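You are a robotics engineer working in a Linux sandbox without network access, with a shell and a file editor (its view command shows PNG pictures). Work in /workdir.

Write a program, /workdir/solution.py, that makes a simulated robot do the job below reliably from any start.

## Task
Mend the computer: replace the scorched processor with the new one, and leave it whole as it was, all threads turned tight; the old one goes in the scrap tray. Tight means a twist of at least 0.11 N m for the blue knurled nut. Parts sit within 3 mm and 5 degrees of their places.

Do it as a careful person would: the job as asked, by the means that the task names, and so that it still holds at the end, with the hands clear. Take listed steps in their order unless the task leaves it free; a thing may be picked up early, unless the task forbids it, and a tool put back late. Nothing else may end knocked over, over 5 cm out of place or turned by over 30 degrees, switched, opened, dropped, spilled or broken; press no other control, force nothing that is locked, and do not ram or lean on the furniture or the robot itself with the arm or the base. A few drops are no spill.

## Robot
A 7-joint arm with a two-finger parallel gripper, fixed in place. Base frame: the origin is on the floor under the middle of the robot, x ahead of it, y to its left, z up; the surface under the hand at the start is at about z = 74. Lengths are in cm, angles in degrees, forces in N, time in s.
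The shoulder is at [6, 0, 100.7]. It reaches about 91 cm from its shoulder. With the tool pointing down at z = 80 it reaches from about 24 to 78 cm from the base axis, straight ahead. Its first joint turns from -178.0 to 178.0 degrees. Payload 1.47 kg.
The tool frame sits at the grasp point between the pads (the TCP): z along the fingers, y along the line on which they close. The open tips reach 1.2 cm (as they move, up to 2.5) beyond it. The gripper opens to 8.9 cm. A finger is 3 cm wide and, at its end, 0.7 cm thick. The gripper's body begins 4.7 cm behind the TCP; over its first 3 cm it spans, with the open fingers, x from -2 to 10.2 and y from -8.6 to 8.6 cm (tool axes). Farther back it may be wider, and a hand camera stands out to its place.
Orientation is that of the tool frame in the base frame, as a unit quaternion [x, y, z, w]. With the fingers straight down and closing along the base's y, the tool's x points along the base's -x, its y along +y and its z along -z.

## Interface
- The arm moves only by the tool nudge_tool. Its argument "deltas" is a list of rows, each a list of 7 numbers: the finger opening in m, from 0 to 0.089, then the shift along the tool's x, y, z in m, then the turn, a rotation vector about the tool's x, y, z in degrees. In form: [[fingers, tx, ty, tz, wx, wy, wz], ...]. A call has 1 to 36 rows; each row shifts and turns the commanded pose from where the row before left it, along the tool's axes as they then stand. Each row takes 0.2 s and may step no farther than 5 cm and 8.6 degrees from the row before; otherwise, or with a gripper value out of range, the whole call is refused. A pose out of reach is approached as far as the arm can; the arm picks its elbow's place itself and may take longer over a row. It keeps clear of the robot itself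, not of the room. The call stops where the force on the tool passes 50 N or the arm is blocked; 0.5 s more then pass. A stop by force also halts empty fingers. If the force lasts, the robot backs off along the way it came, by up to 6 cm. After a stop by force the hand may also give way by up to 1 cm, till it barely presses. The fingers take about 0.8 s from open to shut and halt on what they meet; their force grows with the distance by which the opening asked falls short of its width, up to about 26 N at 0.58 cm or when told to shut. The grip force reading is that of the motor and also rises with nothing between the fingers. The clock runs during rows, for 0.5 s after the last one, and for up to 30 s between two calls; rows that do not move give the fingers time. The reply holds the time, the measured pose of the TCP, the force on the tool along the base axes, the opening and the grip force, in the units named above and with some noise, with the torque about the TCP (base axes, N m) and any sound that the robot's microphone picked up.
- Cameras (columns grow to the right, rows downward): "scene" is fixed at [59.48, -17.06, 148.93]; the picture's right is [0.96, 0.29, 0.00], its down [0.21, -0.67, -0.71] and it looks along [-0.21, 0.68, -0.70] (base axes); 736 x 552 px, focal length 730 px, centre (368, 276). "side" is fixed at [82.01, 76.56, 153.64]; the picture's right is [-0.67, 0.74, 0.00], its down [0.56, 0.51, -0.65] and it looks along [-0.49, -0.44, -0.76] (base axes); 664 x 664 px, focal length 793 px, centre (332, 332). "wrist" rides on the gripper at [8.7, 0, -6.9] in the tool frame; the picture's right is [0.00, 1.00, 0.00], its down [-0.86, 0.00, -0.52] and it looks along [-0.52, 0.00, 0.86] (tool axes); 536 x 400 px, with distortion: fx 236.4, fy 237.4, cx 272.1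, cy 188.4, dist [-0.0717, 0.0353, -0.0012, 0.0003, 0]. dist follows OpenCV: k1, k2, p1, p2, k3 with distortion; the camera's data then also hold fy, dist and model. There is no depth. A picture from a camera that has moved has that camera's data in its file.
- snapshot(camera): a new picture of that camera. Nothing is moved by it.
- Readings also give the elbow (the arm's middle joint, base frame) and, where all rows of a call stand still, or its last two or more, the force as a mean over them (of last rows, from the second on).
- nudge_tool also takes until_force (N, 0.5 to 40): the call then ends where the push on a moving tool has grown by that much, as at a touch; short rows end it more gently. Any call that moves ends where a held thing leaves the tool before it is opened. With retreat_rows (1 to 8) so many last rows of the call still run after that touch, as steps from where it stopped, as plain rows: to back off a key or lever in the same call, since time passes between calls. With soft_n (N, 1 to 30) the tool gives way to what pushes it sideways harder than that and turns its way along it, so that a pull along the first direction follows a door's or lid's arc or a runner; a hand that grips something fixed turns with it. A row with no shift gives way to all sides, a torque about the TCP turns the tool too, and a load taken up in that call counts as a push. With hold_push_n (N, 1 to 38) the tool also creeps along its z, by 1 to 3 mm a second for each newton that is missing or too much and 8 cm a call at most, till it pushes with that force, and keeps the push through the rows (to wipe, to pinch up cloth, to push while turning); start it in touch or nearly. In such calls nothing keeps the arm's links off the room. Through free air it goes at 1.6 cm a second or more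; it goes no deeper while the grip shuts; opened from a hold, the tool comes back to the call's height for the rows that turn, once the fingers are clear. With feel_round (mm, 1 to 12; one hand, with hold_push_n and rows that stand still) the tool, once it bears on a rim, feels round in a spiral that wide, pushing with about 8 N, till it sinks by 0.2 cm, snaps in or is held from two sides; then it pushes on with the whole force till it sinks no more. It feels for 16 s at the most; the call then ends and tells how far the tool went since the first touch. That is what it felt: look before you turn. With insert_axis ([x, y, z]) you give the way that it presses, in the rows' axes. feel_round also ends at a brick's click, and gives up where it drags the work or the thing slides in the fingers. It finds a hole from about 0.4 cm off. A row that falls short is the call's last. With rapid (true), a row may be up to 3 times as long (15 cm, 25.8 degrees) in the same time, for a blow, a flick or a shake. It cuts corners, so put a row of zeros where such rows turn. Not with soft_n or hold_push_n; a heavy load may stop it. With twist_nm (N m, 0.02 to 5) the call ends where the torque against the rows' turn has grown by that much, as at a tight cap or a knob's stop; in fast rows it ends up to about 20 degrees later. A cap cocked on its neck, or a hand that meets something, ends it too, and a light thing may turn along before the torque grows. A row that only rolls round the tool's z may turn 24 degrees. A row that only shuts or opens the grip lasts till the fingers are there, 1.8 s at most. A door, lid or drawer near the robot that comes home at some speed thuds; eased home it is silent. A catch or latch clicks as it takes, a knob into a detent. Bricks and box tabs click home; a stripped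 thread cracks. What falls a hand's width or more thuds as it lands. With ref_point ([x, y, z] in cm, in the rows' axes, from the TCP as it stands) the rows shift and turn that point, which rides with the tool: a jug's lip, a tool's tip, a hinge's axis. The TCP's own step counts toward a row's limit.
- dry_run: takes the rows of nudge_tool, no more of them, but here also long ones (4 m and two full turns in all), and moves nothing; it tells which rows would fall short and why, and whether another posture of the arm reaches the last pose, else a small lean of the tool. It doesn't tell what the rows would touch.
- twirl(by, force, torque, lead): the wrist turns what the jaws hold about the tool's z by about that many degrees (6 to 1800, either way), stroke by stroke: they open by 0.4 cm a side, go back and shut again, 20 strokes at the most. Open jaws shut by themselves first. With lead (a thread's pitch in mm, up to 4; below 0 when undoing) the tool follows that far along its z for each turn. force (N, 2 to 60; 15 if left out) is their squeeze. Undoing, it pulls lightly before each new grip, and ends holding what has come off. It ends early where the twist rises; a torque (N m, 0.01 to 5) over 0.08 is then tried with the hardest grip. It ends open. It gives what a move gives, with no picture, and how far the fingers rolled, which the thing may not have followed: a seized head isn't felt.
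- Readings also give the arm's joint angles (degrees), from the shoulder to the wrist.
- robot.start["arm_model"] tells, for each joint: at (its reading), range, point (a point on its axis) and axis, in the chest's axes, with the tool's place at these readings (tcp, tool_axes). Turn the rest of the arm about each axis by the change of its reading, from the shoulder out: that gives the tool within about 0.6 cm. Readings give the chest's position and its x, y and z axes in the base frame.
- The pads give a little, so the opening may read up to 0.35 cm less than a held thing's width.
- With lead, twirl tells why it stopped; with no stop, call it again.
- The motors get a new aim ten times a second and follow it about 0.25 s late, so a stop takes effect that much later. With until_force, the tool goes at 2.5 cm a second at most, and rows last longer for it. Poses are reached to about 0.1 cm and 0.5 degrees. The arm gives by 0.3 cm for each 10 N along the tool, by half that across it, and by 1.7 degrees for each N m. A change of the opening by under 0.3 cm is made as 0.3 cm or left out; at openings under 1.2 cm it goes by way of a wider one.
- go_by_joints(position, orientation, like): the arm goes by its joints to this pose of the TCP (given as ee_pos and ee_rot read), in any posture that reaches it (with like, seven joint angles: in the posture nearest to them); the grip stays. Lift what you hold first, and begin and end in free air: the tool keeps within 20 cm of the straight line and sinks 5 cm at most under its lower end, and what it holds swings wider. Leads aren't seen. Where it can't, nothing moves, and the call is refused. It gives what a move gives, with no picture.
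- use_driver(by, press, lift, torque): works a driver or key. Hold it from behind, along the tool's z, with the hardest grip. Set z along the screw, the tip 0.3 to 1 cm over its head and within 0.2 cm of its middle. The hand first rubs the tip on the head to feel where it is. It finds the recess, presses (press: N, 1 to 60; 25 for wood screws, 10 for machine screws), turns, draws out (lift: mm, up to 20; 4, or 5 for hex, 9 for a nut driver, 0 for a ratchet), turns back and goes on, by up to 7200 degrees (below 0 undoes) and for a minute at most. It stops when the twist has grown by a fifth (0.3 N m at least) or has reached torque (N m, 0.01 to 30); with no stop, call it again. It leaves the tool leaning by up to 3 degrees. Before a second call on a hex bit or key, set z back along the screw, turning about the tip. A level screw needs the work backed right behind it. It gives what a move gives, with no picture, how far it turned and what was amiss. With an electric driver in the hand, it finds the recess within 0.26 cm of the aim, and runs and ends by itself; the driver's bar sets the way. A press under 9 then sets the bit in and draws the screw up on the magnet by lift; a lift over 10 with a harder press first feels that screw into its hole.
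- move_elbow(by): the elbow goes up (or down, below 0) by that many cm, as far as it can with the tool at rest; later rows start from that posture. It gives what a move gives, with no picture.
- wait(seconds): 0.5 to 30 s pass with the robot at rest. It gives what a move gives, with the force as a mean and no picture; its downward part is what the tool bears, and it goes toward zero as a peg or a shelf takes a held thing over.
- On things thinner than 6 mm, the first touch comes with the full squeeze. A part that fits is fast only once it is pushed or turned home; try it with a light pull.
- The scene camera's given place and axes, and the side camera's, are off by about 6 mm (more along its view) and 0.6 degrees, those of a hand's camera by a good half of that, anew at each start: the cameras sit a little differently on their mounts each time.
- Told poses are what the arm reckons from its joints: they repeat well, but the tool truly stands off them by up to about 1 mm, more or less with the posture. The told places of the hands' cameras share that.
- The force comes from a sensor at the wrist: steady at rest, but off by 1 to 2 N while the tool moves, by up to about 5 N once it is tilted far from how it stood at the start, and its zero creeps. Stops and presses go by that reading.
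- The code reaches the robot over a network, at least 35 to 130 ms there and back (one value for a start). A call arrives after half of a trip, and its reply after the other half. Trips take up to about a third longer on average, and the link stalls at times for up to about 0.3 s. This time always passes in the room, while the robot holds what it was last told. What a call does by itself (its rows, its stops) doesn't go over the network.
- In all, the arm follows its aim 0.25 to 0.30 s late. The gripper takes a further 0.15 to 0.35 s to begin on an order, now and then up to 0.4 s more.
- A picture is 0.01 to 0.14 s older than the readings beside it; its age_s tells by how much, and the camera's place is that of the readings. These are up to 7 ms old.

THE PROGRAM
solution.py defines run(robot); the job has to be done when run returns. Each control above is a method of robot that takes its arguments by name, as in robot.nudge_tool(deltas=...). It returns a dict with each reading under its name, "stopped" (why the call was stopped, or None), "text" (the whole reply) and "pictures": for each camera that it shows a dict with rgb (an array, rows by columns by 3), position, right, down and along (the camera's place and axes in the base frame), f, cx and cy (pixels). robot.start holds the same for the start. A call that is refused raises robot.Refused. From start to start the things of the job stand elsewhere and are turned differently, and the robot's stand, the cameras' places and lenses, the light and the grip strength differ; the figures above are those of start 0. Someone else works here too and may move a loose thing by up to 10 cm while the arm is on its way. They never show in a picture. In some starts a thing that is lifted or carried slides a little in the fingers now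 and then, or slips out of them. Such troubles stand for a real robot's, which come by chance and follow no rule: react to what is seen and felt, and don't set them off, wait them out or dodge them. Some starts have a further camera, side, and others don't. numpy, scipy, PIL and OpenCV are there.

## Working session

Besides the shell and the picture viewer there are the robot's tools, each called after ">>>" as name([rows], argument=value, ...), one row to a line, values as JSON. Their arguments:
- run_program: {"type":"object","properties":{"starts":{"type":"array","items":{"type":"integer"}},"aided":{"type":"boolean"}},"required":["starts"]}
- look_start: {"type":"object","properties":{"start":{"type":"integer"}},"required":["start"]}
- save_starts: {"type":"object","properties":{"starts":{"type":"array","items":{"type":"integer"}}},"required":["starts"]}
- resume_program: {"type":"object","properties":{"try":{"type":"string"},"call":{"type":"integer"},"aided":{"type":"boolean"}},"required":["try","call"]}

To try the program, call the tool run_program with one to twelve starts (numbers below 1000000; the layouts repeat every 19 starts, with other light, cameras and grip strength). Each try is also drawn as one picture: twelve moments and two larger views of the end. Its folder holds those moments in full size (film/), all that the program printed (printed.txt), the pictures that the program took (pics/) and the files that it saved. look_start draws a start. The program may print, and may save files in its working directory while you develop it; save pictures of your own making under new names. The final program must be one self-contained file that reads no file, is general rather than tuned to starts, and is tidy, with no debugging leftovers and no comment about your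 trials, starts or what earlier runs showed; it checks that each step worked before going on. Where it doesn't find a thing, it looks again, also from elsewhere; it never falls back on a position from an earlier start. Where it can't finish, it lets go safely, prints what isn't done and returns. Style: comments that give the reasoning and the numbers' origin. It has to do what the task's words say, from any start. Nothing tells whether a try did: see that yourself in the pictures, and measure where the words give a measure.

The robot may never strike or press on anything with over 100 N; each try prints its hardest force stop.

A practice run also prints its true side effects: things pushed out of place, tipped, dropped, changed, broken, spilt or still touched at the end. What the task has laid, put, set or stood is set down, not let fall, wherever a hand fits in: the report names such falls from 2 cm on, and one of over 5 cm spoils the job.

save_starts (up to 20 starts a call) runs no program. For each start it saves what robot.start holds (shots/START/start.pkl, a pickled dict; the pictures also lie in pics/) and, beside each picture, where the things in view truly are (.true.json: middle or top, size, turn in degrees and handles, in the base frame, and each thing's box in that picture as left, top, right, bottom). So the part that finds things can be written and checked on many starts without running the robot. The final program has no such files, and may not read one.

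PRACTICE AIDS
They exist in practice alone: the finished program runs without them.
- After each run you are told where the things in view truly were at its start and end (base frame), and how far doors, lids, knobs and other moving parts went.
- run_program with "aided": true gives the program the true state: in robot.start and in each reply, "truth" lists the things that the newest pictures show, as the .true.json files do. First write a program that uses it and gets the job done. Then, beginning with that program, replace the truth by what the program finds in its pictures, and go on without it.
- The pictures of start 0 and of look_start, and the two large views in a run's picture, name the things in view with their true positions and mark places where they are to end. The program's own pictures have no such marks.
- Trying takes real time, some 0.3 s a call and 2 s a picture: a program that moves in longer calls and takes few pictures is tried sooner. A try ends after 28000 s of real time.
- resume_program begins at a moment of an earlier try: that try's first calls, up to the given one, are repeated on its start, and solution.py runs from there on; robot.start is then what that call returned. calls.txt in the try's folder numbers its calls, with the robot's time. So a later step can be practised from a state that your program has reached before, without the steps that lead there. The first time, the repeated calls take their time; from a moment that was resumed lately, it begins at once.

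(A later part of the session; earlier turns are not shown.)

```bash
cd /workdir && cat src/c_vision.py src/d_search.py
```

```text
# ---------------------------------------------------------------- pictures

def ramp(x, off, on):
    return np.clip((x - off) / (on - off), 0, 1)


def sample(image, pixels):
    """Bilinear values of an image at pixels (... x 2); 0 outside it."""
    flat = pixels.reshape(-1, 2).astype(np.float32)
    grid = np.vstack([flat, np.zeros((-len(flat) % 1024, 2), np.float32)]).reshape(-1, 1024, 2)
    values = cv2.remap(image, grid, None, cv2.INTER_LINEAR).reshape(len(grid) * 1024, -1)
    return values[:len(flat)].reshape(pixels.shape[:-1] + image.shape[2:])


def colour_layers(image):
    """How well each pixel fits each colour of the job, from 0 to 1.

    Colours are told by the log ratios of red and blue to green, which shade leaves nearly alone. The limits
    lie between the ranges that the materials show under warm and cool, dim and bright light.
    """
    logs = np.log(image + 10)
    red, blue, bright = logs[..., 0] - logs[..., 1], logs[..., 2] - logs[..., 1], image.max(2)
    green = ramp(red, -0.12, -0.24) * ramp(blue, 0.15, 0.02)
    bluish = ramp(blue, 0.12, 0.3) * ramp(red, 0.05, -0.05)
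    mat_level = np.median(np.append(bright[(green > 0.9) & (bright > 40)], 100))
    # The nut's blue is greener than the board's by a third, and the board is the commonest blue.
    hue = -red / np.maximum(blue, 0.1)
    hue /= np.clip(np.median(np.append(hue[(blue > 0.4) & (bright > 50)], 0.65)), 0.5, 0.75)
    neutral = ramp(np.abs(red - 0.02), 0.22, 0.12) * ramp(np.abs(blue + 0.05), 0.3, 0.18)
    grey = cv2.cvtColor(image, cv2.COLOR_RGB2GRAY)
    ribbed = cv2.GaussianBlur(np.abs(grey - cv2.GaussianBlur(grey, (0, 0), 2)), (0, 0), 2) / mat_level
    layers = {'mat': green * ramp(bright / mat_level, 0.4, 0.6),
              'chip': green * ramp(bright / mat_level, 0.8, 0.55),
              'nut': bluish * ramp(hue, 1.15, 1.35),
              'board': bluish * ramp(hue, 1.35, 1.15),
              'red': ramp(red, 0.45, 0.7) * ramp(blue, -0.5, -0.3),
              'pink': ramp(red, 0.2, 0.35) * ramp(red, 0.85, 0.7) * ramp(blue, -0.1, 0.0),
              'yellow': ramp(blue, -0.3, -0.5) * ramp(red, 0.55, 0.4),
              'copper': ramp(blue, -0.25, -0.45) * ramp(red, 0.25, 0.4),
              'dark': ramp(bright / mat_level, 0.55, 0.35) * ramp(blue, 0.45, 0.25) * ramp(red, -0.35, -0.15),
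              'grey': neutral * ramp(bright / mat_level, 0.3, 0.5),
              'fins': ramp(ribbed, 0.03, 0.08) * (1 - np.maximum(green, ramp(blue, 0.35, 0.5)))}
    layers['blades'] = np.maximum(layers['red'], 0.5 * layers['dark'])
    return layers


def told_camera(picture):
    axes = np.array([picture['right'], picture['down'], picture['along']], float).T
    return pose(picture['position'], Rotation.from_matrix(axes).as_matrix())


class View:
    """A picture with its camera's pose; for the wrist camera also the hand that shows in it."""

    def __init__(self, picture, camera, tool=None, width=None):
        self.camera = camera
        self.focal = np.array([picture['f'], picture.get('fy', picture['f'])], float)
        self.centre = np.array([picture['cx'], picture['cy']], float)
        self.dist = np.array(picture.get('dist', np.zeros(5)), float)
        self.image = cv2.GaussianBlur(np.asarray(picture['rgb'], np.float32), (0, 0), 0.6)
        self.size = np.array(self.image.shape[1::-1])
        self.layers, self.soft = colour_layers(self.image), {1: self.image}
        self.tool = tool
        self.hand = [] if tool is None else [(hand_shape(round(width, 2), 0.12), tool)]

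    @property
    def place(self):
        return self.camera[:3, 3]

    def blurred(self, blur):
        if blur not in self.soft:
            self.soft[blur] = cv2.GaussianBlur(self.image, (0, 0), 0.7 * blur)
        return self.soft[blur]

    def project(self, points, camera=None):
        camera = self.camera if camera is None else camera
        d = (points - camera[:3, 3]) @ camera[:3, :3]
        depth = np.maximum(d[..., 2], 0.01)
        x, y = d[..., 0] / depth, d[..., 1] / depth
        k1, k2, p1, p2, _ = self.dist
        r2 = np.minimum(x * x + y * y, 3)  # far outside the picture the lens's polynomial is not valid
        k = 1 + r2 * (k1 + r2 * k2)
        bent = np.stack([x * k + 2 * p1 * x * y + p2 * (r2 + 2 * x * x),
                         y * k + p1 * (r2 + 2 * y * y) + 2 * p2 * x * y], -1)
        return bent * self.focal + self.centre

    def rays(self, pixels):
        flat = ((pixels - self.centre) / self.focal).reshape(-1, 1, 2)
        flat = cv2.undistortPoints(flat, np.eye(3), self.dist).reshape(-1, 2)
        return unit(np.c_[flat, np.ones(len(flat))]) @ self.camera[:3, :3].T

    def within(self, pixels, border=4):
        return np.all((pixels > border) & (pixels < self.size - border), -1)

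    def depth(self, rays, things):
        """Distance along the rays to the nearest of the things, which are (shape, pose) pairs."""
        depths = [shape.cast(apply(inverse(T), [self.place])[0], rays @ T[:3, :3])[0] for shape, T in things]
        return np.min(depths + [np.full(len(rays), np.inf)], 0)

    def edges(self, shape, T, others):
        """The pieces of the shape's edges that this picture shows."""
        to_camera = apply(inverse(T), [self.place])[0] - shape.edge_at
        first, second = (np.sum(unit(to_camera) * n, 1) > 0 for n in (shape.edge_first, shape.edge_second))
        index = np.flatnonzero(np.where(shape.edge_round, first != second, first | second))
        ends = [apply(T, shape.edge_at[index] + s * shape.edge_along[index]) for s in (-0.4, 0.4)]
        pixels = [self.project(end) for end in ends]
        seen = self.within(pixels[0]) & self.within(pixels[1]) & (length(pixels[1] - pixels[0]) > 0.8)
        for end in ends:
            way = end - self.place
            seen &= self.depth(unit(way), [(shape, T)] + others + self.hand) > length(way) - 0.06
        return index[seen]

    def trace(self, shape, T, index):
        """Four pixels along each piece of edge, and the direction across it."""
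        points = shape.edge_at[index, None] + np.array([-0.36, -0.12, 0.12, 0.36])[:, None] * shape.edge_along[index, None]
        pixels = self.project(apply(T, points.reshape(-1, 3))).reshape(T.shape[:-2] + (len(index), 4, 2))
        return pixels, unit(pixels[..., 3, :] - pixels[..., 0, :])[..., ::-1] * (1, -1)

    def measure(self, shape, T, others, reach):
        """Where the picture has the shape's edges, looked for within reach pixels across each piece.

        Gives the pieces' middles on the shape, their pixels, the directions across and weights.
        """
        index = self.edges(shape, T, others)
        if not len(index):
            return np.zeros((0, 3)), np.zeros((0, 2)), np.zeros((0, 2)), np.zeros(0)
        pixels, across = self.trace(shape, T, index)
        offsets = np.arange(-reach - 0.75, reach + 0.8, 0.25)
        profile = sample(self.image, pixels[:, :, None] + offsets[:, None] * across[:, None, None]).mean(1)
        slope, offsets = length(profile[:, 4:] - profile[:, :-4]), offsets[2:-2]
        peak = (slope[:, 1:-1] >= slope[:, :-2]) & (slope[:, 1:-1] >= slope[:, 2:])
        worth = peak * np.sqrt(slope[:, 1:-1]) * np.exp(-0.5 * (offsets[1:-1] / reach) ** 2)
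        best, rows = worth.argmax(1) + 1, np.arange(len(index))
        a, b, c = (slope[rows, best + k] for k in (-1, 0, 1))
        found = offsets[best] + 0.125 * np.clip((c - a) / np.maximum(2 * b - a - c, 1e-3), -1, 1)
        weight = (worth.max(1) > 0) * ramp(b, 5, 25)  # grain alone makes slopes of up to about 5 levels a pixel
        middle = self.project(apply(T, shape.edge_at[index]))
        return shape.edge_at[index], middle + found[:, None] * across, across, weight


def misses(view, T, measured, camera=None):
    """By how many pixels a pose misses measured edges."""
    at, pixels, across, _ = measured
    return np.sum((view.project(apply(T, at), camera) - pixels) * across, 1)


def polish(views, shape, T, steps, others, q=np.zeros(6), reaches=(1.5, 1.0)):
    """Fit a pose to the edges in the pictures, from T moved by q times the steps by which it may be off.

    Gives the pose and the share of the edges in view that lie within 0.7 pixels of it.
    """
    for reach in reaches:
        measured = [view.measure(shape, T @ step(q @ steps), others, reach) for view in views]
        weight = np.concatenate([m[3] for m in measured])

        def miss(q):
            return np.concatenate([misses(view, T @ step(q @ steps), m) for view, m in zip(views, measured)])

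        for _ in range(4):  # Gauss-Newton; an edge is good to about half a pixel, and one far off counts little
            r = miss(q)
            J = np.array([miss(q + 0.01 * e) - r for e in np.eye(6)]).T / 0.01
            w = weight / 0.5 ** 2 / (1 + (r / (0.4 * reach)) ** 2)
            q = q - np.linalg.solve(J.T * w @ J + np.eye(6), J.T * w @ r + q)
    return T @ step(q @ steps), np.sum((np.abs(miss(q)) < 0.7) * (weight > 0.1)) / max(len(weight), 12)


def calibrate(views, shape, seen_at, height=None):
    """The wrist camera's true pose on the tool, and where a level shape stands.

    seen_at is the shape's pose as each picture alone has it. Turning the hand between the pictures tells
    the mount from the shape's place, save in height; a height that was felt settles that too.
    """
    told = inverse(views[0].tool) @ views[0].camera
    measured = [view.measure(shape, T, [], 1.0) for view, T in zip(views, seen_at)]

    def errors(x):
        mount, T, slips = told @ step(x[:6]), level(*x[6:10]), x[10:].reshape(-1, 6)
        edges = [misses(view, T, m, view.tool @ step(slip) @ mount) * np.sqrt(m[3]) / 0.5
                 for view, m, slip in zip(views, measured, slips)]
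        felt = [] if height is None else [(x[8] - height) / 0.003]
        # The mount is off by about 0.4 cm and 0.4 degrees, a reading of the tool's pose by 0.02 cm and 0.06 degrees.
        return np.concatenate(edges + [x[:6] / 0.4, (slips / np.repeat([0.02, 0.06], 3)).ravel(), felt])

    x = least_squares(errors, np.r_[np.zeros(6), seen_at[0][:3, 3], yaw_of(seen_at[0]), np.zeros(6 * len(views))]).x
    return told @ step(x[:6]), level(*x[6:10])


# ---------------------------------------------------------------- finding things

class Evidence:
    """What a picture says for a shape being here or there, given the other things known to be in it."""

    def __init__(self, view, shape, others):
        self.view, self.shape, self.others = view, shape, list(others)
        layers = view.layers
        self.depth, behind = self._backdrop()
        explained = sum(layers[name] * (behind == name) for name in layers)
        names, self.kind = np.unique(shape.skin_colour, return_inverse=True)
        self.worth = shape.skin_area * np.where(shape.skin_colour == 'yellow', 4, 1)  # a small mark, but a rare colour
        self.share = np.bincount(self.kind, self.worth) * (names != 'any')
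        maps = []
        for name in names:
            if name == 'any':  # mirroring metal has no colour of its own: it merely hides what is behind it
                maps.append(0.4 * (1 - 2 * explained) * (behind != 'any'))
            else:  # a colour that the backdrop may have as well counts less
                usual = np.maximum(explained, (behind == 'any') & (name in ('grey', 'dark', 'fins', 'chip')))
                maps.append(layers[name] * (1 - 0.7 * usual) - (1 - layers[name]) * (0.3 + 0.7 * explained))
        self.maps = np.array(maps, np.float32)
        self.maps[:, [0, -1]] = self.maps[:, :, [0, -1]] = 0  # all beyond the picture is clipped onto its rim

    def _backdrop(self):
        """Depth and colour of the known things at each pixel, cast at every third."""
        view = self.view
        columns, rows = (np.arange(1, n + 2, 3.0) for n in view.size)
        rays = view.rays(grid(columns, rows))
        depth, colour = np.full(len(rays), np.inf), np.full(len(rays), 'any', 'U6')
        for shape, T in self.others + view.hand:
            origin, local = apply(inverse(T), [view.place])[0], rays @ T[:3, :3]
            d, met = shape.cast(origin, local)
            near = np.flatnonzero(d < depth)
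            top = origin[2] + d[near] * local[near, 2] > np.array([p.z1 for p in shape.prisms])[met[near]] - 1e-3
            depth[near], colour[near] = d[near], np.array([p.colours for p in shape.prisms])[met[near], np.where(top, 0, 1)]
        return (a.reshape(len(rows), -1).repeat(3, 0).repeat(3, 1)[:view.size[1], :view.size[0]] for a in (depth, colour))

    def at(self, points, kind):
        """The evidence at points, and whether nothing known hides them."""
        x, y = np.moveaxis(np.clip(np.rint(self.view.project(points)), 0, self.view.size - 1).astype(int), -1, 0)
        return self.maps[kind, y, x], length(points - self.view.place) < self.depth[y, x] + 0.5

    def colour(self, poses):
        """Evidence summed over the pixels that each pose would cover, in units of the shape's usual outline."""
        points = apply(poses, self.shape.skin_at)
        way = self.view.place - points
        distance = length(way)
        facing = np.sum(way * (self.shape.skin_normal @ np.swapaxes(poses[..., :3, :3], -1, -2)), -1) / distance
        values, seen = self.at(points, self.kind)
        area = np.maximum(facing, 0) * self.worth * (distance.mean() / distance) ** 2
        return np.sum(area * values * seen, -1) / (0.3 * self.shape.skin_area.sum())

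    def outline(self, poses, index, blur):
        """Mean contrast across the given pieces of edge, from 0 to 1, for each pose."""
        if not len(index):
            return np.zeros(len(poses))
        pixels, across = self.view.trace(self.shape, poses, index)
        image = self.view.blurred(blur)
        side = blur * across[..., None, :]
        contrast = length((sample(image, pixels + side) - sample(image, pixels - side)).mean(-2))
        return np.sum(contrast / (contrast + 30), -1) / max(len(index), 12)


class Fit:
    """A pose for a shape, found round T, and how well the pictures bear it out."""

    def __init__(self, evidence, T, steps):
        shape, others = evidence[0].shape, evidence[0].others
        self.pose, self.share = polish([e.view for e in evidence], shape, T, steps, others, climb(evidence, T, steps))
        self.colour = np.mean([e.colour(self.pose[None]) for e in evidence])
        self.outline = np.mean([e.outline(self.pose[None], e.view.edges(shape, self.pose, others), 1) for e in evidence])
        self.score = self.colour + 1.5 * self.outline + self.share


def climb(evidence, T, steps, rounds=9, count=120):
    """Search round a pose by drawing poses and closing in on the best; colour leads at first, edges at the end.

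    Gives the multiples of the steps that lead to it.
    """
    rng = np.random.default_rng(0)
    mean, scatter = np.zeros(6), np.eye(6)
    for k in range(rounds):
        if k % 3 == 0:
            index = [e.view.edges(e.shape, T @ step(mean @ steps), e.others) for e in evidence]
        q = mean + rng.standard_normal((count, 6)) @ np.linalg.cholesky(scatter).T
        q[0] = mean
        poses = T @ step(q @ steps)
        blur = 2 if k < rounds // 2 else 1
        score = sum(e.colour(poses) + 1.5 * e.outline(poses, i, blur) for e, i in zip(evidence, index)) / len(evidence)
        best = q[np.argsort(0.003 * np.sum(q[:, steps.any(1)] ** 2, 1) - score)[:count // 8]]
        scatter = 0.3 * scatter + 0.56 * (best - mean).T @ (best - mean) / len(best)
        mean = best.mean(0)
    return mean


def likely_places(evidence, places, count):
    """The few of many places round which the shape's colours gather best, whichever way it is turned."""
    shape = evidence[0].shape
    core = min(np.ptp(shape.corners, axis=0)[:2]) / 2
    angles = np.radians(np.arange(0, 360, 45))
    ring = np.c_[np.cos(angles), np.sin(angles), 0 * angles]
    inner, outer = np.vstack([0.3 * core * ring[::2], 0.75 * core * ring]), (1.5 * core + 0.5) * ring
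    score = 0
    for e in evidence:
        for offsets, weight in ((inner, 1), (outer, -0.6)):
            values, seen = e.at(places[:, None] + offsets, slice(None))
            score = score + weight * np.mean(np.tensordot(e.share, np.maximum(values, 0), 1) * seen, 1)
    chosen = []
    for _ in range(count):
        chosen.append(places[np.argmax(score)])
        score[length((places - chosen[-1])[:, :2]) < max(core, 1.5)] = -np.inf
    return chosen


def hunt(evidence, places, turns, spread, keep):
    """Fits of a shape near any of a few places and at any of the turns (poses about the origin), best first."""
    rng = np.random.default_rng(0)
    tries = np.repeat(turns, max(1, 600 // len(turns)), 0)
    poses = np.concatenate([pose(place) @ step(rng.standard_normal((len(tries), 6)) * spread) @ tries for place in places])
    score = sum(np.concatenate([e.colour(some) for some in np.array_split(poses, 8)]) for e in evidence)
    fits = []
    for _ in range(keep):  # each start differs from the others by 2 cm or 40 degrees
        T = poses[np.argmax(score)]
        score[(length(poses[:, :3, 3] - T[:3, 3]) < 2) & (length(spin_of(T[:3, :3].T @ poses[:, :3, :3])) < 40)] = -np.inf
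        fits.append(Fit(evidence, T, freedom(T, spread)))
    return sorted(fits, key=lambda fit: -fit.score)
```

```bash
cd /workdir && cat src/e_arm.py src/f_parts.py
```

```text
# ---------------------------------------------------------------- the arm

class Failed(Exception):
    """A step did not work; the text says which."""


class Dropped(Failed):
    """The part has left the fingers."""


def hanging(heading, lean=(0, 0, 0)):
    """Tool axes with the fingers down and the camera toward heading, then leant by a rotation vector."""
    return spin(lean) @ spin(np.multiply.outer(heading, UP)) @ np.diag([1, -1, -1])


def attitude(T):
    """The heading and the lean of a tool pose, or of a stack of them."""
    lean = unit(np.cross(-UP, T[..., :3, 2])) * lean_of(T)[..., None]
    return yaw_of(spin(-lean) @ T[..., :3, :3]), lean


def lean_of(tool):
    return 180 - tilt_of(tool)


class Arm:
    """Moves in the base frame, made of nudge_tool's rows, and the newest readings."""

    def __init__(self, robot):
        self.robot, self.held_width = robot, None
        self._note(robot.start)
        self.asked = min(self.width, 8.89)
        model = robot.start['arm_model']
        shoulder, elbow, wrist, flange = np.array(model['point'], float)[[1, 3, 5, 6]]
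        self.shoulder = shoulder + robot.start['chest position']
        self.span = length(elbow - shoulder) + length(wrist - elbow)
        self.wrist_back = (model['tcp'] - wrist) @ model['axis'][6]
        self.wrist_aside = length(np.cross(flange - wrist, model['axis'][6]))

    def _note(self, reply):
        self.pose = pose(reply['ee_pos'], Rotation.from_quat(reply['ee_rot']).as_matrix())
        self.width, self.roll, self.stopped = reply['grip_width'], reply['joint angles'][6], reply['stopped']
        self.push, self.twist = reply['ft_force'][2], reply['wrist_torque'][2]

    @property
    def z(self):
        return self.pose[2, 3]

    def bearing(self, T):
        return np.degrees(np.arctan2(T[..., 1, 3] - self.shoulder[1], T[..., 0, 3] - self.shoulder[0]))

    def turn_to(self, T):
        """The change of heading that leads to T without passing the last joint's stop, and that joint's angle there."""
        swing = wrap(self.bearing(T) - self.bearing(self.pose))
        roll = wrap(self.roll + swing - attitude(T)[0] + attitude(self.pose)[0])
        return self.roll + swing - roll, roll

    def wrist_at(self, T):
        inward = unit((self.shoulder - T[..., :3, 3]) * (1, 1, 0))
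        aside = np.einsum('...ij,...j->...i', spin(attitude(T)[1]), inward)
        return T[..., :3, 3] - self.wrist_back * T[..., :3, 2] + self.wrist_aside * aside

    def reaches(self, T):
        """Whether the arm can hold T without being stretched, folded up or at the last joint's stop (175 degrees).

        The more the hand leans, the less well that joint's angle is foreseen.
        """
        wrist = self.wrist_at(T)
        return ((length(wrist - self.shoulder) < self.span - 0.8) & (length((wrist - self.shoulder)[..., :2]) > 13)
                & (length(T[..., :2, 3]) > 26) & (np.abs(self.turn_to(T)[1]) < 160 - 0.4 * lean_of(T)))

    def run(self, steps, **options):
        """Make each step (a pose seen from the one before) in one row. Tells whether all were made."""
        rows = [[self.asked / 100, *(S[:3, 3] / 100).tolist(), *spin_of(S[:3, :3]).tolist()] for S in steps]
        for k in range(0, len(rows), 36):
            try:
                self._note(self.robot.nudge_tool(deltas=rows[k:k + 36], **options))
            except self.robot.Refused as refusal:
                raise Failed(f'a move was refused: {refusal}') from refusal
            if self.held_width and (self.width < self.held_width - 0.35 or 'left the tool' in (self.stopped or '')):
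                self.held_width = None
                raise Dropped('it slipped out of the fingers')
            if self.stopped:
                return False
        return True

    def rest(self):
        """Stand still for two rows, which gives a sharp picture and the force as a mean."""
        self.run([np.eye(4)] * 2)

    def follow(self, poses, pace, **options):
        """Go through the poses at pace cm a row, turning by 7 degrees a row at most."""
        poses = np.array([self.pose, *poses])
        turns = Rotation.from_matrix(poses[:, :3, :3])
        cost = np.maximum(length(np.diff(poses[:, :3, 3], axis=0)) / pace, np.degrees((turns[:-1].inv() * turns[1:]).magnitude()) / 7)
        marks = np.r_[0, np.cumsum(cost + 1e-6)]
        at = np.linspace(0, marks[-1], int(np.ceil(marks[-1])) + 1)
        path = pose(np.array([np.interp(at, marks, c) for c in poses[:, :3, 3].T]).T, Slerp(marks, turns)(at).as_matrix())
        return self.run(inverse(path[:-1]) @ path[1:], **options)

    def shift(self, by, pace, **options):
        return self.follow([pose(by) @ self.pose], pace, **options)

    def settle(self, T, within):
        """Get to a pose close by: within so many cm across, and ten times as many degrees.

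        The joints stick by about 0.5 mm and then let go, so that correcting all of an error overshoots.
        """
        self.follow([T], 0.8)
        for tries in range(12):
            error = inverse(self.pose) @ T
            shift, turn = error[:3, 3], spin_of(error[:3, :3])
            if max(length((T - self.pose)[:2, 3]), length(shift) / 4, length(turn) / 12) < within + 0.002 * tries:
                return
            self.run([step(0.5 * np.r_[shift, turn])])

    def feel_to(self, z, pace=0.06, way=UP):
        """Go up or down to a height unless something is in the way. Tells whether it got there.

        The reading is off by up to 2 N in motion, so a touch is taken as 2.5 N and has to come twice at one height.
        """
        sign = np.sign(z - self.z)
        for _ in range(6):
            before = self.z
            if not self.shift((z - self.z) * way, pace, until_force=2.5) and sign * (self.z - before) < 0.12:
                return False
            if sign * (z - self.z) < 0.05 and not self.stopped:
                break
        return not self.stopped

    def feel_height(self, lowest):
        """The height at which the tool begins to bear on something below it, or None."""
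        self.rest()
        free = self.push
        if not self.feel_to(lowest):
            for _ in range(8):
                self.rest()
                if self.push - free > 1.5:
                    return self.z + (self.push - free) * 0.03  # the arm gives 0.3 cm for 10 N
                self.shift(-0.05 * UP, 1)
        return None

    def spin_by(self, angle, pace=24, **options):
        """Roll about the fingers' axis; above 0 is clockwise seen from above."""
        rows = max(1, int(np.ceil(abs(angle) / pace)))
        return self.run([level(0, 0, 0, angle / rows)] * rows, **options)

    def open(self, width):
        self.held_width = None
        if abs(width - self.asked) > 0.01:
            self.asked = width
            self.run([np.eye(4)])

    def shut_on(self, width):
        """Grip with the full force, which takes asking for 0.58 cm less. Tells whether a thing that wide is held."""
        self.open(max(width - 0.75, 0))
        if abs(self.width - width) > 0.35:  # the fingers may begin late
            self.rest()
        self.held_width = self.width if abs(self.width - width) <= 0.35 else None
        return self.held_width is not None


# ---------------------------------------------------------------- room to move

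class Room:
    """A height map of the bench round the case, a metre square."""
    CELL, SIZE = 0.15, 667

    def __init__(self, case, views):
        """The mat is free ground where a picture shows it. Behind it the leaflet leans back, 1.8 up for 1 across."""
        self.table, self.corner = case[2, 3], case[:2, 3] - self.CELL * self.SIZE / 2
        cells = np.arange(self.SIZE) * self.CELL
        points = np.c_[grid(cells, cells) + self.corner, np.full(self.SIZE ** 2, self.table)]
        green = np.max([sample(view.layers['mat'].astype(np.float32), view.project(points)) for view in views], 0) > 0.4
        green = cv2.morphologyEx(np.uint8(green).reshape(self.SIZE, -1), cv2.MORPH_OPEN, np.ones((7, 7)))
        _, labels, stats, _ = cv2.connectedComponentsWithStats(green)
        if len(stats) < 2:
            raise Failed('the mat is not to be seen')
        self.mat = labels == 1 + np.argmax(stats[1:, cv2.CC_STAT_AREA])
        hull = cv2.convexHull(np.argwhere(self.mat)[:, ::-1].astype(np.int32))
        self.shape = Shape([Prism(cv2.approxPolyDP(hull, 4, True)[:, 0] * self.CELL + self.corner, self.table - 0.1, self.table, 'mat')])
        self.beyond = cv2.fillConvexPoly(np.ones_like(green), hull, 0)
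        self.behind = (apply(inverse(case), points)[:, 1] > 0).reshape(green.shape)
        self.near = self.CELL * cv2.distanceTransform(self.beyond, cv2.DIST_L2, 5) < np.where(self.behind, 2, 8)
        self.heights = None

    def cell(self, points):
        return np.clip(np.rint((points[..., :2] - self.corner) / self.CELL), 0, self.SIZE - 1).astype(np.int32)

    def furnish(self, things):
        """Draw these things, and no others, into the map."""
        heights = np.zeros(self.mat.shape, np.float32)
        prisms = [apply(T, np.vstack([p.low, p.high])) for shape, T in things for p in shape.prisms]
        for corners in sorted(prisms, key=lambda c: c[:, 2].max()):
            cv2.fillConvexPoly(heights, cv2.convexHull(self.cell(corners)), float(corners[:, 2].max()))
        off_mat = self.CELL * cv2.distanceTransform(self.beyond * (heights == 0), cv2.DIST_L2, 5)
        self.heights = {0: np.maximum(heights, np.float32(self.table + self.behind * np.minimum(1.8 * off_mat, 27)))}
        return self

    def under(self, points, margin=0):
        """The greatest height within margin cm of each point."""
        if margin not in self.heights:
            size = 2 * round(margin / self.CELL) + 1
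            self.heights[margin] = cv2.dilate(self.heights[0], cv2.getStructuringElement(cv2.MORPH_ELLIPSE, (size, size)))
        cell = self.cell(points)
        return self.heights[margin][cell[..., 1], cell[..., 0]]

    def clearance(self, points, margin):
        """How far a cloud of points (or each of a stack) stays above all that is within margin cm of it."""
        return np.min(points[..., 2] - self.under(points, margin), -1)

    def on_mat(self, points):
        cell = self.cell(points)
        return self.mat[cell[..., 1], cell[..., 0]]

    def near_mat(self, points):
        cell = self.cell(points)
        return self.near[cell[..., 1], cell[..., 0]]

    def route(self, arm, goal, points, margin, low):
        """Tool poses that lead to goal and keep the points (in the tool frame) margin cm off everything.

        It begins and ends with upright legs. A low route hugs the ground and goes round what is tall,
        so that a part has not far to fall.
        """
        start, (heading, lean) = arm.pose, attitude(arm.pose)
        s = np.linspace(0, 1, 49)
        axes = hanging(heading + s * arm.turn_to(goal)[0], lean + np.outer(s, attitude(goal)[1] - lean))
        cloud = np.float32(points @ np.swapaxes(axes, 1, 2))
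        a, b = start[:3, 3], goal[:3, 3]
        detours = [end + apply(spin_about, [(8, 0, 0)])[0] for end in (a, b) for spin_about in TURNS[::3]] if low else []
        best = np.inf, None
        for via in [(a + b) / 2] + detours:
            marks = np.cumsum([0, length((via - a)[:2]) + 1e-6, length((b - via)[:2]) + 1e-6])
            along = s * marks[-1]
            track = np.c_[[np.interp(along, marks, [a[k], via[k], b[k]]) for k in (0, 1)] + [0 * s]].T
            z = margin - self.clearance(cloud + np.float32(track[:, None]), margin)
            z = np.maximum(z, np.interp(s, [0, 0.01, 0.99, 1], [a[2], 0, 0, b[2]]) if low else a[2] + s * (b[2] - a[2]))
            z = np.minimum(np.maximum.accumulate(z), np.maximum.accumulate(z[::-1])[::-1])  # no dips on the way
            z = np.max(z - 2.5 * np.abs(along[:, None] - along), 1)  # no steeper than the lagging arm follows
            track[:, 2] = z
            way = np.vstack([a, track, b])
            cost = length(np.diff(way, axis=0)) @ (1 + 0.3 * (way[1:, 2] - min(a[2], b[2])))
            cost += 100 * np.mean(~arm.reaches(pose(track, axes)))
            best = min(best, (cost, track), key=lambda pair: pair[0])
        return [*pose(best[1], axes), goal]


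TURNS = np.array([level(0, 0, 0, yaw) for yaw in range(0, 360, 10)])


# ---------------------------------------------------------------- parts and ways to hold them

GAP = 1.0  # by which the open fingers are wider than a part
STEEPEST = 60  # lean of the hand at which the wrist comes near the table

# The tool's pose in a part's frame, the width that the fingers meet there, and the
# part's pose over a level floor when it is let go again. usual: it serves to put the part in.
Hold = namedtuple('Hold', 'tool width rest usual')


class Thing:
    """Something on the bench. While it is lost, its pose tells where it was last, if anywhere."""

    def __init__(self, name, shape, least_colour, least_share):
        self.name, self.shape, self.pose, self.lost = name, shape, None, True
        self.least_colour, self.least_share = least_colour, least_share
        self.home = False  # whether it has been left on a seat in the case

    def tidied(self, T, frame):
        """Of the poses that look the same as T, the one to go by."""
        return T

    def shows_in(self, fit):
        return fit.colour >= self.least_colour and fit.share >= self.least_share

    def covers(self, T):
        """Whether a pose lies over this thing's outline."""
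        return bool(np.all(np.abs((inverse(self.pose) @ T)[:2, 3]) < self.shape.corners.max(0)[:2]))


class Part(Thing):
    """A part that is taken out or put in.

    body: half the size of what the fingers can grip. tool: the usual grasp, which also serves half a turn round.
    seat: its place in the case. entry: how far above that it first meets the studs or the socket's posts.
    inside: a height above the seat that it cannot reach unless it has entered. spot: where it waits, seen from the case.
    """

    def __init__(self, name, shape, body, tool, seat, entry, inside, spot):
        super().__init__(name, shape, 0.03, 0.4)
        self.body, self.points = np.array(body), shape.shell()
        self.usual = TURNS[::18] @ tool
        self.seat, self.entry, self.inside, self.spot = seat, entry, inside, spot
        # It lies still when upright, on either side, and upside down.
        self.rests = np.array([pose(body[1 if roll % 180 else 2] * UP, spin([roll, 0, 0])) for roll in (0, 90, -90, 180)])
        # Each way for the fingers to close: axes with y along it, the width, and the corners in x and z of what bears on a pad.
        u, v, z = body
        self.closings = [(np.eye(3), 2 * v, (-u, -z), (u, z)), (spin([0, 0, 90]), 2 * u, (-v, -z), (v, z)),
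                         (spin([90, 0, 0]), 2 * z, (-u, -v), (u, v))]
        self.hold = None  # how it is held
        self.grasp_seen = None  # and what the camera made of that

    def tidied(self, T, frame):
        """A two-eared part is taken to have turned as little as may be."""
        if self.shape in (FAN, BLOCK) and self.pose is not None and T[:3, 0] @ self.pose[:3, 0] < 0:
            return T @ TURNS[18]
        return T

    def is_surely(self, fit):
        """Whether a fit is better than any look-alike's. A processor has good ones: the ports and the block's top."""
        return fit.colour > 0.25 and fit.score > (2.0 if self.seat is CHIP_SEAT else 1.55)

    def random_grasps(self, T, rng, count=40000):
        """Tool poses that come from above to the part lying at T and put enough of a pad on it, for each way to close.

        With them come the width, and a cost for how little of the pad bears (4 square cm are plenty) and how far off the middle.
        """
        for axes, width, low, high in self.closings:
            down = -(T[:3, :3] @ axes)[2]
            if abs(down[1]) > 0.72:  # one finger would have to go beneath the part
                continue
            face, area = grid(*np.linspace(low, high, 21)[1::2].T), np.prod(np.subtract(high, low))
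            across, depth = rng.uniform(-1, 1, (2, count)) * (length(face).max() + [[1.2], [0.5]])
            pitch = np.degrees(np.arctan2(down[0], down[2])) + rng.uniform(-STEEPEST, STEEPEST, count)
            turn = spin(np.outer(pitch, [0, 1, 0])) @ spin(np.outer(rng.choice([0, 180], count), UP))
            x, z = np.moveaxis(face @ turn[:, ::2, ::2], -1, 0)
            padded = (np.abs(x - across[:, None]) < 1.4) & (z < depth[:, None] - 0.05) & (z > depth[:, None] - 3.5)
            bearing, lever = area * padded.mean(1), length(padded @ face) / np.maximum(padded.sum(1), 1)
            tools = pose(axes=axes @ turn) @ pose(np.c_[across, 0 * depth, depth - fingertip(width)])
            enough = bearing > max(0.17, 0.08 * area)
            yield tools[enough], width, (2 - 2 * np.sqrt(np.minimum(bearing / min(area, 4), 1)) + 0.15 * lever)[enough]


class Nut(Part):
    """In the usual grasp the fingertips end 3 mm above the fan. The pads bear on a strip of the round head."""

    def __init__(self, side):
        super().__init__('blue nut', NUT, (1.28, 1.28, 0.75), pose((0, 0, 2.0), hanging(180)), NUT_SEATS[side], 1.05, 0.72, ((-2.5, 2.5)[side], -18))
        self.closings = [(T[:3, :3], 2.56, (-0.4, -0.2), (0.4, 0.73)) for T in TURNS[:18:3]]
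        self.closings += [(spin([90, 0, 0]), 1.5, (-0.5, -0.5), (0.5, 0.5))]

    def tidied(self, T, frame):
        """Its u is the level axis to turn it upright about; upside down, the one that lets the hand lean along the mat."""
        axis = T[:3, 2]
        u = np.cross(UP, axis) if abs(axis[2]) < 0.98 else frame[:3, int(axis[2] < 0)]
        u = unit(u - (u @ axis) * axis)
        return pose(T[:3, 3], np.c_[u, np.cross(axis, u), axis])


def fan():
    return Part('fan', FAN, (2.5, 2.5, 0.9), pose((0, 0, 1.68), hanging(180)), FAN_SEAT, 1.5, 0.9, (-7.5, -14.5))


def block():
    return Part('cooling block', BLOCK, (2.5, 2.5, 1.7), pose((0, 0, 1.08), hanging(180)), BLOCK_SEAT, 6.0, 5.4, (7.5, -14.5))


def chip(name, shape):
    """The gap between the socket's posts is narrower than a finger, so the hand leans by 15 degrees and
    dips one corner of each fingertip into it: to half way down the chip's side, clear of the socket below."""
    axes = hanging(180) @ spin([0, 15, 0])
    tool = pose((0.85, 0, -0.17) - axes @ (-1.5, 0, fingertip(4.0)), axes)
    return Part(name, shape, (2.0, 2.0, 0.275), tool, CHIP_SEAT, 0.27, 0.08, (0, -14))


def way_out(tool):
    """The steepest way up that slides the open fingers along what is between them, scaled to rise by 1."""
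    way = UP - tool[2, 1] * tool[:3, 1]
    return way / way[2]


class Planner:
    """Chooses how to take a part and where to lay it, in a room furnished with all else."""

    def __init__(self, arm, room, part, rng):
        self.arm, self.room, self.part, self.rng = arm, room, part, rng

    def hand_fits(self, T, tool, width, margin):
        """Whether the open hand can come to the part lying at T, and leave again, margin cm off all else."""
        at = T @ tool
        poses = pose(np.outer([0, 0.7, 1.5, 2.5, 3.5, 4.5], way_out(at))) @ at
        wrist = self.arm.wrist_at(at) + TURNS[::4, :3, 0] * 4 - 9 * UP  # its housing and the room that it needs to swing
        return (self.room.clearance(apply(poses, hand_points(round(width + GAP, 1))), margin).min() > 0.03
                and self.room.clearance(wrist, margin) > 0)

    def slides_off(self, T, hold):
        """Whether the fingers miss the rest of the part lying at T, such as its ears."""
        at = T @ hold.tool
        poses = pose(np.outer([0, 1, 2, 3, 4.5], way_out(at))) @ at
        points = apply(inverse(poses) @ T, self.part.points)
        return (hand_shape(round(hold.width + GAP, 1)).outside(points).min() > 0.15
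                and hand_shape(round(hold.width + 0.5, 1)).outside(points[0]).min() > 0.15)

    def usual_hold(self, T, heading):
        """The usual hold with the camera most nearly toward a heading, or None if the part lies badly for it."""
        part, width = self.part, 2 * self.part.body[1]
        for tool in part.usual[np.argsort(np.abs(wrap(attitude(T @ part.usual)[0] - heading)))]:
            if tilt_of(T) < 2 and self.arm.reaches(T @ tool) and self.hand_fits(T, tool, width, 0.15):
                return Hold(tool, width, part.rests[0], True)
        return None

    def any_hold(self, T):
        """The best hold on a part that has fallen, to lay it down as nearly upright as one move can; or None.

        The hand can turn a part by about a quarter turn, so one that is upside down goes by way of its side.
        Where a fingertip would reach the floor first, the part is let go up to 1.2 cm above it.
        """
        part, options = self.part, []
        for tools, width, cost in part.random_grasps(T, self.rng):
            corners, up = hand_shape(round(width + GAP, 1)).corners, T @ tools
            fit = (lean_of(up) < STEEPEST) & self.arm.reaches(up)
            fit[fit] = self.room.clearance(apply(up[fit], corners), 0.15) > 0.08
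            tools, cost = tools[fit], cost[fit] + 0.5 * (lean_of(up[fit]) / STEEPEST) ** 2
            for rest in part.rests:
                down = rest @ tools
                fall = np.maximum(0.1 - apply(down, corners)[..., 2].min(1, initial=0.1), 0)
                total = cost + tilt_of(rest) / 30 + fall + 0.5 * (lean_of(down) / STEEPEST) ** 2
                for k in np.flatnonzero((lean_of(down) < STEEPEST) & (np.abs(down[:, 2, 1]) < 0.05) & (fall < 1.2)):
                    hold = Hold(tools[k], width, rest, False)
                    options += [(total[k], hold, 0.45), (total[k] + 0.5, hold, 0.15)]
        for _, hold, margin in sorted(options, key=lambda option: option[0]):
            if self.hand_fits(T, hold.tool, hold.width, margin) and all(self.slides_off(at, hold) for at in (T, hold.rest)):
                return hold
        return None

    def free_spots(self, spots, floor, yaw):
        """Poses at which to let the held part go, roomy ones first: for each turn from yaw, the first spot that will do."""
        part, room, hold = self.part, self.room, self.part.hold
        tips = apply(hold.rest @ hold.tool, hand_shape(round(hold.width + GAP, 1)).corners)[:, 2].min()
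        for margin in (0.9, 0.3) if tilt_of(hold.rest) < 2 else (3.0, 0.9, 0.3):
            for turn in sorted(range(-150, 181, 30), key=abs):
                poses = pose(spots + (floor + max(0.05 - tips, 0)) * UP, spin([0, 0, yaw + turn])) @ hold.rest
                poses = poses[self.arm.reaches(poses @ hold.tool)]
                poses = poses[room.under(apply(poses, part.points), margin).max(1) < floor + 0.05]
                if floor == room.table:
                    poses = poses[room.on_mat(apply(poses, part.shape.corners)).all(1)]
                yield from islice((T for T in poses if self.hand_fits(T, hold.tool, hold.width, min(margin, 0.9))), 1)

    def leads_on(self, T):
        """Whether a part that is let go at T can be taken up again: by the usual hold, or to turn it further upright."""
        T = raised(T, -self.room.clearance(apply(T, self.part.shape.corners), 0))
        if tilt_of(T) < 2:
            return self.usual_hold(T, 0) is not None
        hold = self.any_hold(T)
        return hold is not None and tilt_of(hold.rest) < tilt_of(T) - 45

    def shove(self, T):
        """A push that brings a part from where it is hemmed in to the most open place, or None.

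        Gives the shut hand's pose before the push, and the push.
        """
        room, options = self.room, []
        points, hand = apply(T, self.part.points), hand_points(0)
        sunk = min(room.clearance(points, 0), 0) - 0.05
        for heading in range(0, 360, 15):
            axes = hanging(heading)
            across, along = ((points - T[:3, 3]) @ axes)[:, :2].T
            start = pose(T[:3, 3] + (along[np.abs(across) < 1.7].min() - 1.0) * axes[:, 1], axes)
            for far in (2, 4, 6, 9):
                way = pose(np.outer(np.linspace(0, far, 4 * far), axes[:, 1]))
                tool = raised(start, 0.12 - room.clearance(apply(way @ start, hand), 0.15).min())
                bites = points[np.abs(across) < 1.5, 2].max() - tool[2, 3] + fingertip(0)
                if (bites > 0.2 and self.arm.reaches(way @ tool).all() and room.near_mat(apply(way[-1], points)).all()
                        and room.clearance(apply(way, points), 0).min() > sunk):
                    space = sum(room.clearance(apply(way[-1], points), margin) > sunk for margin in (0.6, 1.2, 2.1, 3.0))
                    options.append((space - 0.1 * far + self.rng.random(), tool, far * axes[:, 1]))
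        return max(options, key=lambda option: option[0])[1:] if options else None
```

```bash
cd /workdir && cat src/g_bench.py
```

```text
# ---------------------------------------------------------------- the bench

TABLE = 74.0  # as told; it is felt more exactly before any work
HIGH = 16  # above the table the TCP is clear of all on the mat, even of a part that stands on end in the case


class Bench:
    """Where the things are, and how to get about among them."""

    def __init__(self, robot):
        self.robot, self.arm = robot, Arm(robot)
        self.cameras = {name: told_camera(picture) for name, picture in robot.start['pictures'].items()}
        self.mount = inverse(self.arm.pose) @ self.cameras.pop('wrist')
        self.case, self.tray = Thing('case', CASE, 0.0, 0.5), Thing('scrap tray', TRAY, 0.35, 0.22)
        self.carrier = Thing('carrier', CARRIER, 0.0, 0.4)
        self.nuts, self.fan, self.block = [Nut(0), Nut(1)], fan(), block()
        self.old, self.new = chip('scorched processor', SCORCHED), chip('new processor', CHIP)
        self.old.rests = self.old.rests[[0, 3]]  # in the tray it may lie either way up
        self.parts = [*self.nuts, self.fan, self.block, self.old, self.new]
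        self.things = [self.case, self.tray, self.carrier, *self.parts]
        self.frame = None  # the case's first pose, which is square to the mat
        self.room = self.held = None

    # ------------------------------------------------------------ moving

    def known(self, *but):
        return [(thing.shape, thing.pose) for thing in self.things if not thing.lost and thing not in but]

    def hand(self):
        """Points all over the hand and what it holds."""
        points = hand_points(round(self.arm.width, 1))
        return np.vstack([points, apply(inverse(self.held.hold.tool), self.held.points)]) if self.held else points

    def go(self, goal):
        """Take the hand to a pose, clear of all that is known.

        A part may slide down in the fingers, so with one the move ends at a touch (6 N do not yet shift the case)
        and is then tried higher up.
        """
        if self.room is None:  # nothing is known yet, but the hand stays above all that is on the bench
            s = np.linspace(0, 1, 25)
            axes = hanging(attitude(self.arm.pose)[0] + s * self.arm.turn_to(goal)[0])
            self.arm.follow(pose(self.arm.pose[:3, 3] + np.outer(s, (goal - self.arm.pose)[:3, 3]), axes), 2.5)
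        elif self.held:
            room = self.room.furnish(self.known(self.held))
            for margin in (1.1, 2.2, 3.3):
                if self.arm.follow(room.route(self.arm, goal, self.hand(), margin, low=True), 1.3, until_force=6):
                    break
        else:
            self.arm.follow(self.room.furnish(self.known()).route(self.arm, goal, self.hand(), 1.5, low=False), 2.5)
        if length((goal - self.arm.pose)[:3, 3]) > 0.7:
            raise Failed('the hand did not get to its place')

    def above(self, point, z, heading):
        """A pose for looking down on a point: higher if need be, and drawn in toward the shoulder if out of reach."""
        inward = unit((self.arm.shoulder - point) * (1, 1, 0))
        poses = pose(np.r_[point[:2], z] + np.outer([0, -3, -6, *range(2, 30, 2), -9, -12], inward), hanging(heading))
        if self.room:
            poses[:, 2, 3] += np.maximum(1.6 - self.room.furnish(self.known()).clearance(apply(poses, self.hand()), 1.5), 0)
        return poses[np.argmax(self.arm.reaches(poses))]

    @property
    def headings(self):
        """Camera to the left of the case, behind it, and to its right. In front it would be at the last joint's stop."""
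        return yaw_of(self.frame) + np.array([180, 90, 0])

    # ------------------------------------------------------------ seeing

    def picture(self, camera='wrist'):
        """The hand camera's pose is taken from the tool's, which its own told place strays from by up to 1 mm."""
        if camera != 'wrist':
            return View(self.robot.snapshot(camera=camera)['pictures'][camera], self.cameras[camera])
        self.arm.rest()
        tool = self.arm.pose
        if self.held:
            self.held.pose = tool @ inverse(self.held.hold.tool)
        return View(self.robot.snapshot(camera=camera)['pictures'][camera], tool @ self.mount, tool, self.arm.width)

    def views_of(self, point, z):
        """Pictures from three sides, beginning with the side that the camera is nearer to."""
        self.arm.open(8.89)
        first, last = (abs(self.arm.turn_to(pose(point, hanging(heading)))[0]) for heading in self.headings[::2])
        views = []
        for heading in self.headings[::1 if first < last else -1]:
            self.go(self.above(point, z, heading))
            views.append(self.picture())
        return views

    def overview(self):
        """The whole mat from 28 cm up, which is above the leaflet."""
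        self.go(self.above(self.frame[:3, 3], self.frame[2, 3] + 28, self.headings[1]))
        self.arm.open(8.89)
        return self.picture()

    def evidence(self, thing, views):
        others = self.known(thing) + [(self.room.shape, pose())]
        return [Evidence(view, thing.shape, others) for view in views]

    def note(self, thing, T):
        """Note where a thing is; what lies in or on it has gone along."""
        if thing.pose is not None and thing not in self.parts:
            for part in self.parts:
                if part.pose is not None and part is not self.held and thing.covers(part.pose):
                    part.pose = T @ inverse(thing.pose) @ part.pose
        thing.pose, thing.lost = thing.tidied(T, self.frame), False

    def look(self, thing, views, spread=(0.3, 0.3, 0, 0, 0, 3)):
        """Bring a thing's pose up to date. Tells whether it was seen about where it should be; if not, it is lost."""
        fit = Fit(self.evidence(thing, views), thing.pose, freedom(thing.pose, spread))
        if thing.shows_in(fit):
            self.note(thing, fit.pose)
        else:
            thing.lost = True
        return not thing.lost

    def has_moved(self, thing, view):
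        """Whether a picture shows a thing somewhere else, or its place empty. One that is hidden has not moved."""
        evidence = self.evidence(thing, [view])
        fit = Fit(evidence, thing.pose, freedom(thing.pose, (0.6, 0.6, 0, 0, 0, 4)))
        if thing.shows_in(fit):
            return length((fit.pose - thing.pose)[:3, 3]) > 0.6
        return evidence[0].colour(thing.pose[None])[0] < -0.1

    def check_bench(self):
        """Look over the bench, and find whatever has fallen or has been moved."""
        view = self.overview()
        for thing in self.things:
            if thing.lost or (not thing.home and self.has_moved(thing, view)):
                self.find(thing)

    # ------------------------------------------------------------ searching

    def places(self, centre, radius, spacing):
        offsets = grid(*[np.arange(-radius, radius + 0.1, spacing)] * 2)
        offsets = offsets[length(offsets) <= radius]
        return np.c_[offsets + centre[:2], np.zeros(len(offsets))]

    def haunts(self, thing, centre, radius):
        """Where a thing's middle may be: on the mat or near it, and a part also on top of the other things."""
        room, places = self.room.furnish(self.known(thing)), self.places(centre, radius, 0.8)
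        places = places[room.near_mat(places)]
        places[:, 2] = room.under(places) + thing.body[2] if thing in self.parts else room.table + 1
        return places

    def search(self, thing, views, centre, radius):
        """The best fit of a thing at a point or round it, however it lies."""
        evidence, places = self.evidence(thing, views), self.haunts(thing, centre, radius)
        likely = likely_places(evidence, places, 3) + [places[np.argmin(length((places - centre)[:, :2]))]]
        if thing not in self.parts:
            return hunt(evidence, likely, raised(TURNS, -1), (0.7, 0.7, 0, 0, 0, 4), 4)[0]
        fits = hunt(evidence, likely, TURNS, (0.7, 0.7, 0.1, 1, 1, 4), 4)
        props = self.room.under(places, 3)  # a part's middle can be high only where there is something to lean on
        places = np.vstack([(places + by * UP)[places[:, 2] + by < props + 3] for by in (0, 1.5, 3.5, 6)])
        turns = (TURNS[:, None] @ pose(axes=thing.rests[:, :3, :3])).reshape(-1, 4, 4)
        fits += hunt(evidence, likely_places(evidence, places, 3) + likely[-1:], turns, (0.7, 0.7, 0.8, 15, 15, 6), 8)
        return max(fits, key=lambda fit: (self.can_lie(thing, fit.pose), fit.score))

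    def can_lie(self, part, T):
        """Whether a part at T would rest on something without being sunk into it."""
        def gaps(points):
            return np.min([shape.outside(apply(inverse(at) @ T, points)) for shape, at in self.known(part)]
                          + [apply(T, points)[:, 2] - self.room.table], 0)

        return gaps(part.points).min() < 0.5 and np.mean(gaps(0.7 * part.points) < 0) < 0.2

    def leads(self, thing):
        """Where to look for a thing: where it was last, where its colours show from afar, then all over the mat."""
        if thing.pose is not None:
            yield thing.pose[:3, 3]
        for look in (self.overview, lambda: self.picture('scene')):
            yield from likely_places(self.evidence(thing, [look()]), self.haunts(thing, self.frame[:3, 3], 42), 2)
        yield from apply(self.frame, [(u, v, 0) for v in (-13, 5) for u in (-20, 0, 20)])

    def find(self, thing):
        """Follow the leads till a close look leaves no doubt; else take the likeliest of what they led to."""
        thing.lost, fits, tried = True, [], []
        for point in self.leads(thing):
            if any(length((point - other)[:2]) < 3 for other in tried):
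                continue
            tried.append(point)
            fit = self.search(thing, self.views_of(point, self.room.table + HIGH), point, 14)
            if thing.shows_in(fit):
                fit = self.examine(thing, fit.pose, self.close_views(thing, fit.pose))
            if thing.shows_in(fit) and (thing not in self.parts or self.can_lie(thing, fit.pose)):
                fits.append(fit)
                if thing not in self.parts or thing.is_surely(fit):
                    break
        if not fits:
            raise Failed(f'the {thing.name} was not found')
        T = max(fits, key=lambda fit: fit.score).pose
        self.note(thing, self.laid_flat(thing, T) if thing in self.parts else T)

    def close_views(self, thing, T):
        return self.views_of(T[:3, 3], apply(T, thing.shape.corners)[:, 2].max() + 6)

    def examine(self, thing, T, views):
        """The best fit near T. A part is also tried upside down and by quarter turns, which its outline hardly tells."""
        evidence = self.evidence(thing, views)
        if thing not in self.parts:
            return Fit(evidence, T, freedom(T, (0.3, 0.3, 0, 0, 0, 2)))
        variants = [T @ turn @ pose(axes=spin([roll, 0, 0])) for roll in (0, 180) for turn in TURNS[::9]]
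        return max((Fit(evidence, T, freedom(T, (0.3, 0.3, 0.3, 5, 5, 5))) for T in variants), key=lambda fit: fit.score)

    def laid_flat(self, part, T):
        """A part's pose, set right if it is within the pictures' error of lying flat on what is under it."""
        room = self.room.furnish(self.known(part))
        rest = part.rests[np.argmax(part.rests[:, 2, :3] @ T[2, :3])]
        off = T @ inverse(rest)
        flat = level(*T[:2, 3], room.under(T[:3, 3]), yaw_of(off)) @ rest
        if tilt_of(off) < 7 and abs(flat[2, 3] - T[2, 3]) < 0.25 and room.clearance(apply(flat, part.points), 0) > -0.1:
            return flat
        return T

    # ------------------------------------------------------------ the first look

    def first_views(self):
        """Pictures in which the computer may show: the fixed cameras', then the hand's from all along the bench."""
        for camera in self.cameras:
            yield self.picture(camera)
        for bearing in self.arm.bearing(self.arm.pose) + np.array([0, -30, -60, 30, 60]):
            self.go(pose(apply(level(*self.arm.shoulder[:2], TABLE, bearing), [(48, 0, 34)])[0], hanging(bearing)))
            yield self.picture()

    def spot_computer(self, view):
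        places = self.places(self.arm.shoulder, 80, 1.5) + (TABLE + 2.5) * UP
        evidence = [Evidence(view, COMPUTER, [])]
        fit = hunt(evidence, likely_places(evidence, places, 4), raised(TURNS, -2.5), (1, 1, 0.3, 0, 0, 4), 6)[0]
        return fit.pose if fit.share > 0.6 and fit.outline > 0.5 else None

    def meet_computer(self):
        """Find the computer, and use it to true up the wrist camera."""
        for view in self.first_views():
            self.frame = self.spot_computer(view)
            if self.frame is None:
                continue
            views, seen_at = [], []
            for u, v, z, side in ((0, 0, 28, 1), (5, 0, 15, 2), (0, -4, 16, 1), (-6, 0, 15, 0)):
                self.go(self.above(apply(self.frame, [(u, v, 0)])[0], self.frame[2, 3] + z, self.headings[side]))
                views.append(self.picture())
                fit = Fit([Evidence(views[-1], COMPUTER, [])], self.frame, freedom(self.frame, (0.7, 0.7, 0.5, 0.7, 0.7, 1.5)))
                if fit.share < 0.55:
                    break
                seen_at.append(fit.pose)
                self.frame = level(*fit.pose[:3, 3], yaw_of(fit.pose))
            else:
                self.frame = calibrate(views, COMPUTER, seen_at)[1]
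                self.mount, self.frame = calibrate(views, COMPUTER, seen_at, self.feel_table())
                for view in views:
                    view.camera = view.tool @ self.mount
                return views
        raise Failed('the computer was not found')

    def feel_table(self):
        """The table's height as the arm reckons it: the fingertips first bear on a nut 9.9 cm above it."""
        top = self.frame @ NUT_SEATS[0] @ pose((0, 0, 0.75 + fingertip(1.4)), hanging(180))
        self.arm.open(1.4)
        self.arm.follow([raised(top, 1.2)], 1.5)
        z = self.arm.feel_height(top[2, 3] - 1.2)
        self.arm.shift(3 * UP, 1.5)
        if z is None:
            raise Failed('the nut was not felt')
        return z - fingertip(1.4) - 9.9

    def survey(self):
        """Get to know the bench. The computer also trues up the scene camera."""
        views = self.meet_computer()
        self.note(self.case, self.frame)
        for part in self.parts[:-1]:
            self.note(part, self.frame @ part.seat)
            part.home = True
        scene = self.picture('scene')
        fit = Fit([Evidence(scene, COMPUTER, [])], self.frame, freedom(self.frame, (1, 1, 0.3, 0.3, 0.3, 1)))
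        self.cameras['scene'] = scene.camera = self.frame @ inverse(fit.pose) @ scene.camera
        self.room = Room(self.frame, views + [scene])
        for thing in (self.tray, self.carrier):
            fit = self.search(thing, views[:1], self.frame[:3, 3], 40)
            self.note(thing, fit.pose) if thing.shows_in(fit) else self.find(thing)
        self.new.pose = raised(self.carrier.pose, 2.08)  # on the carrier's foam, which is the first place to look
```

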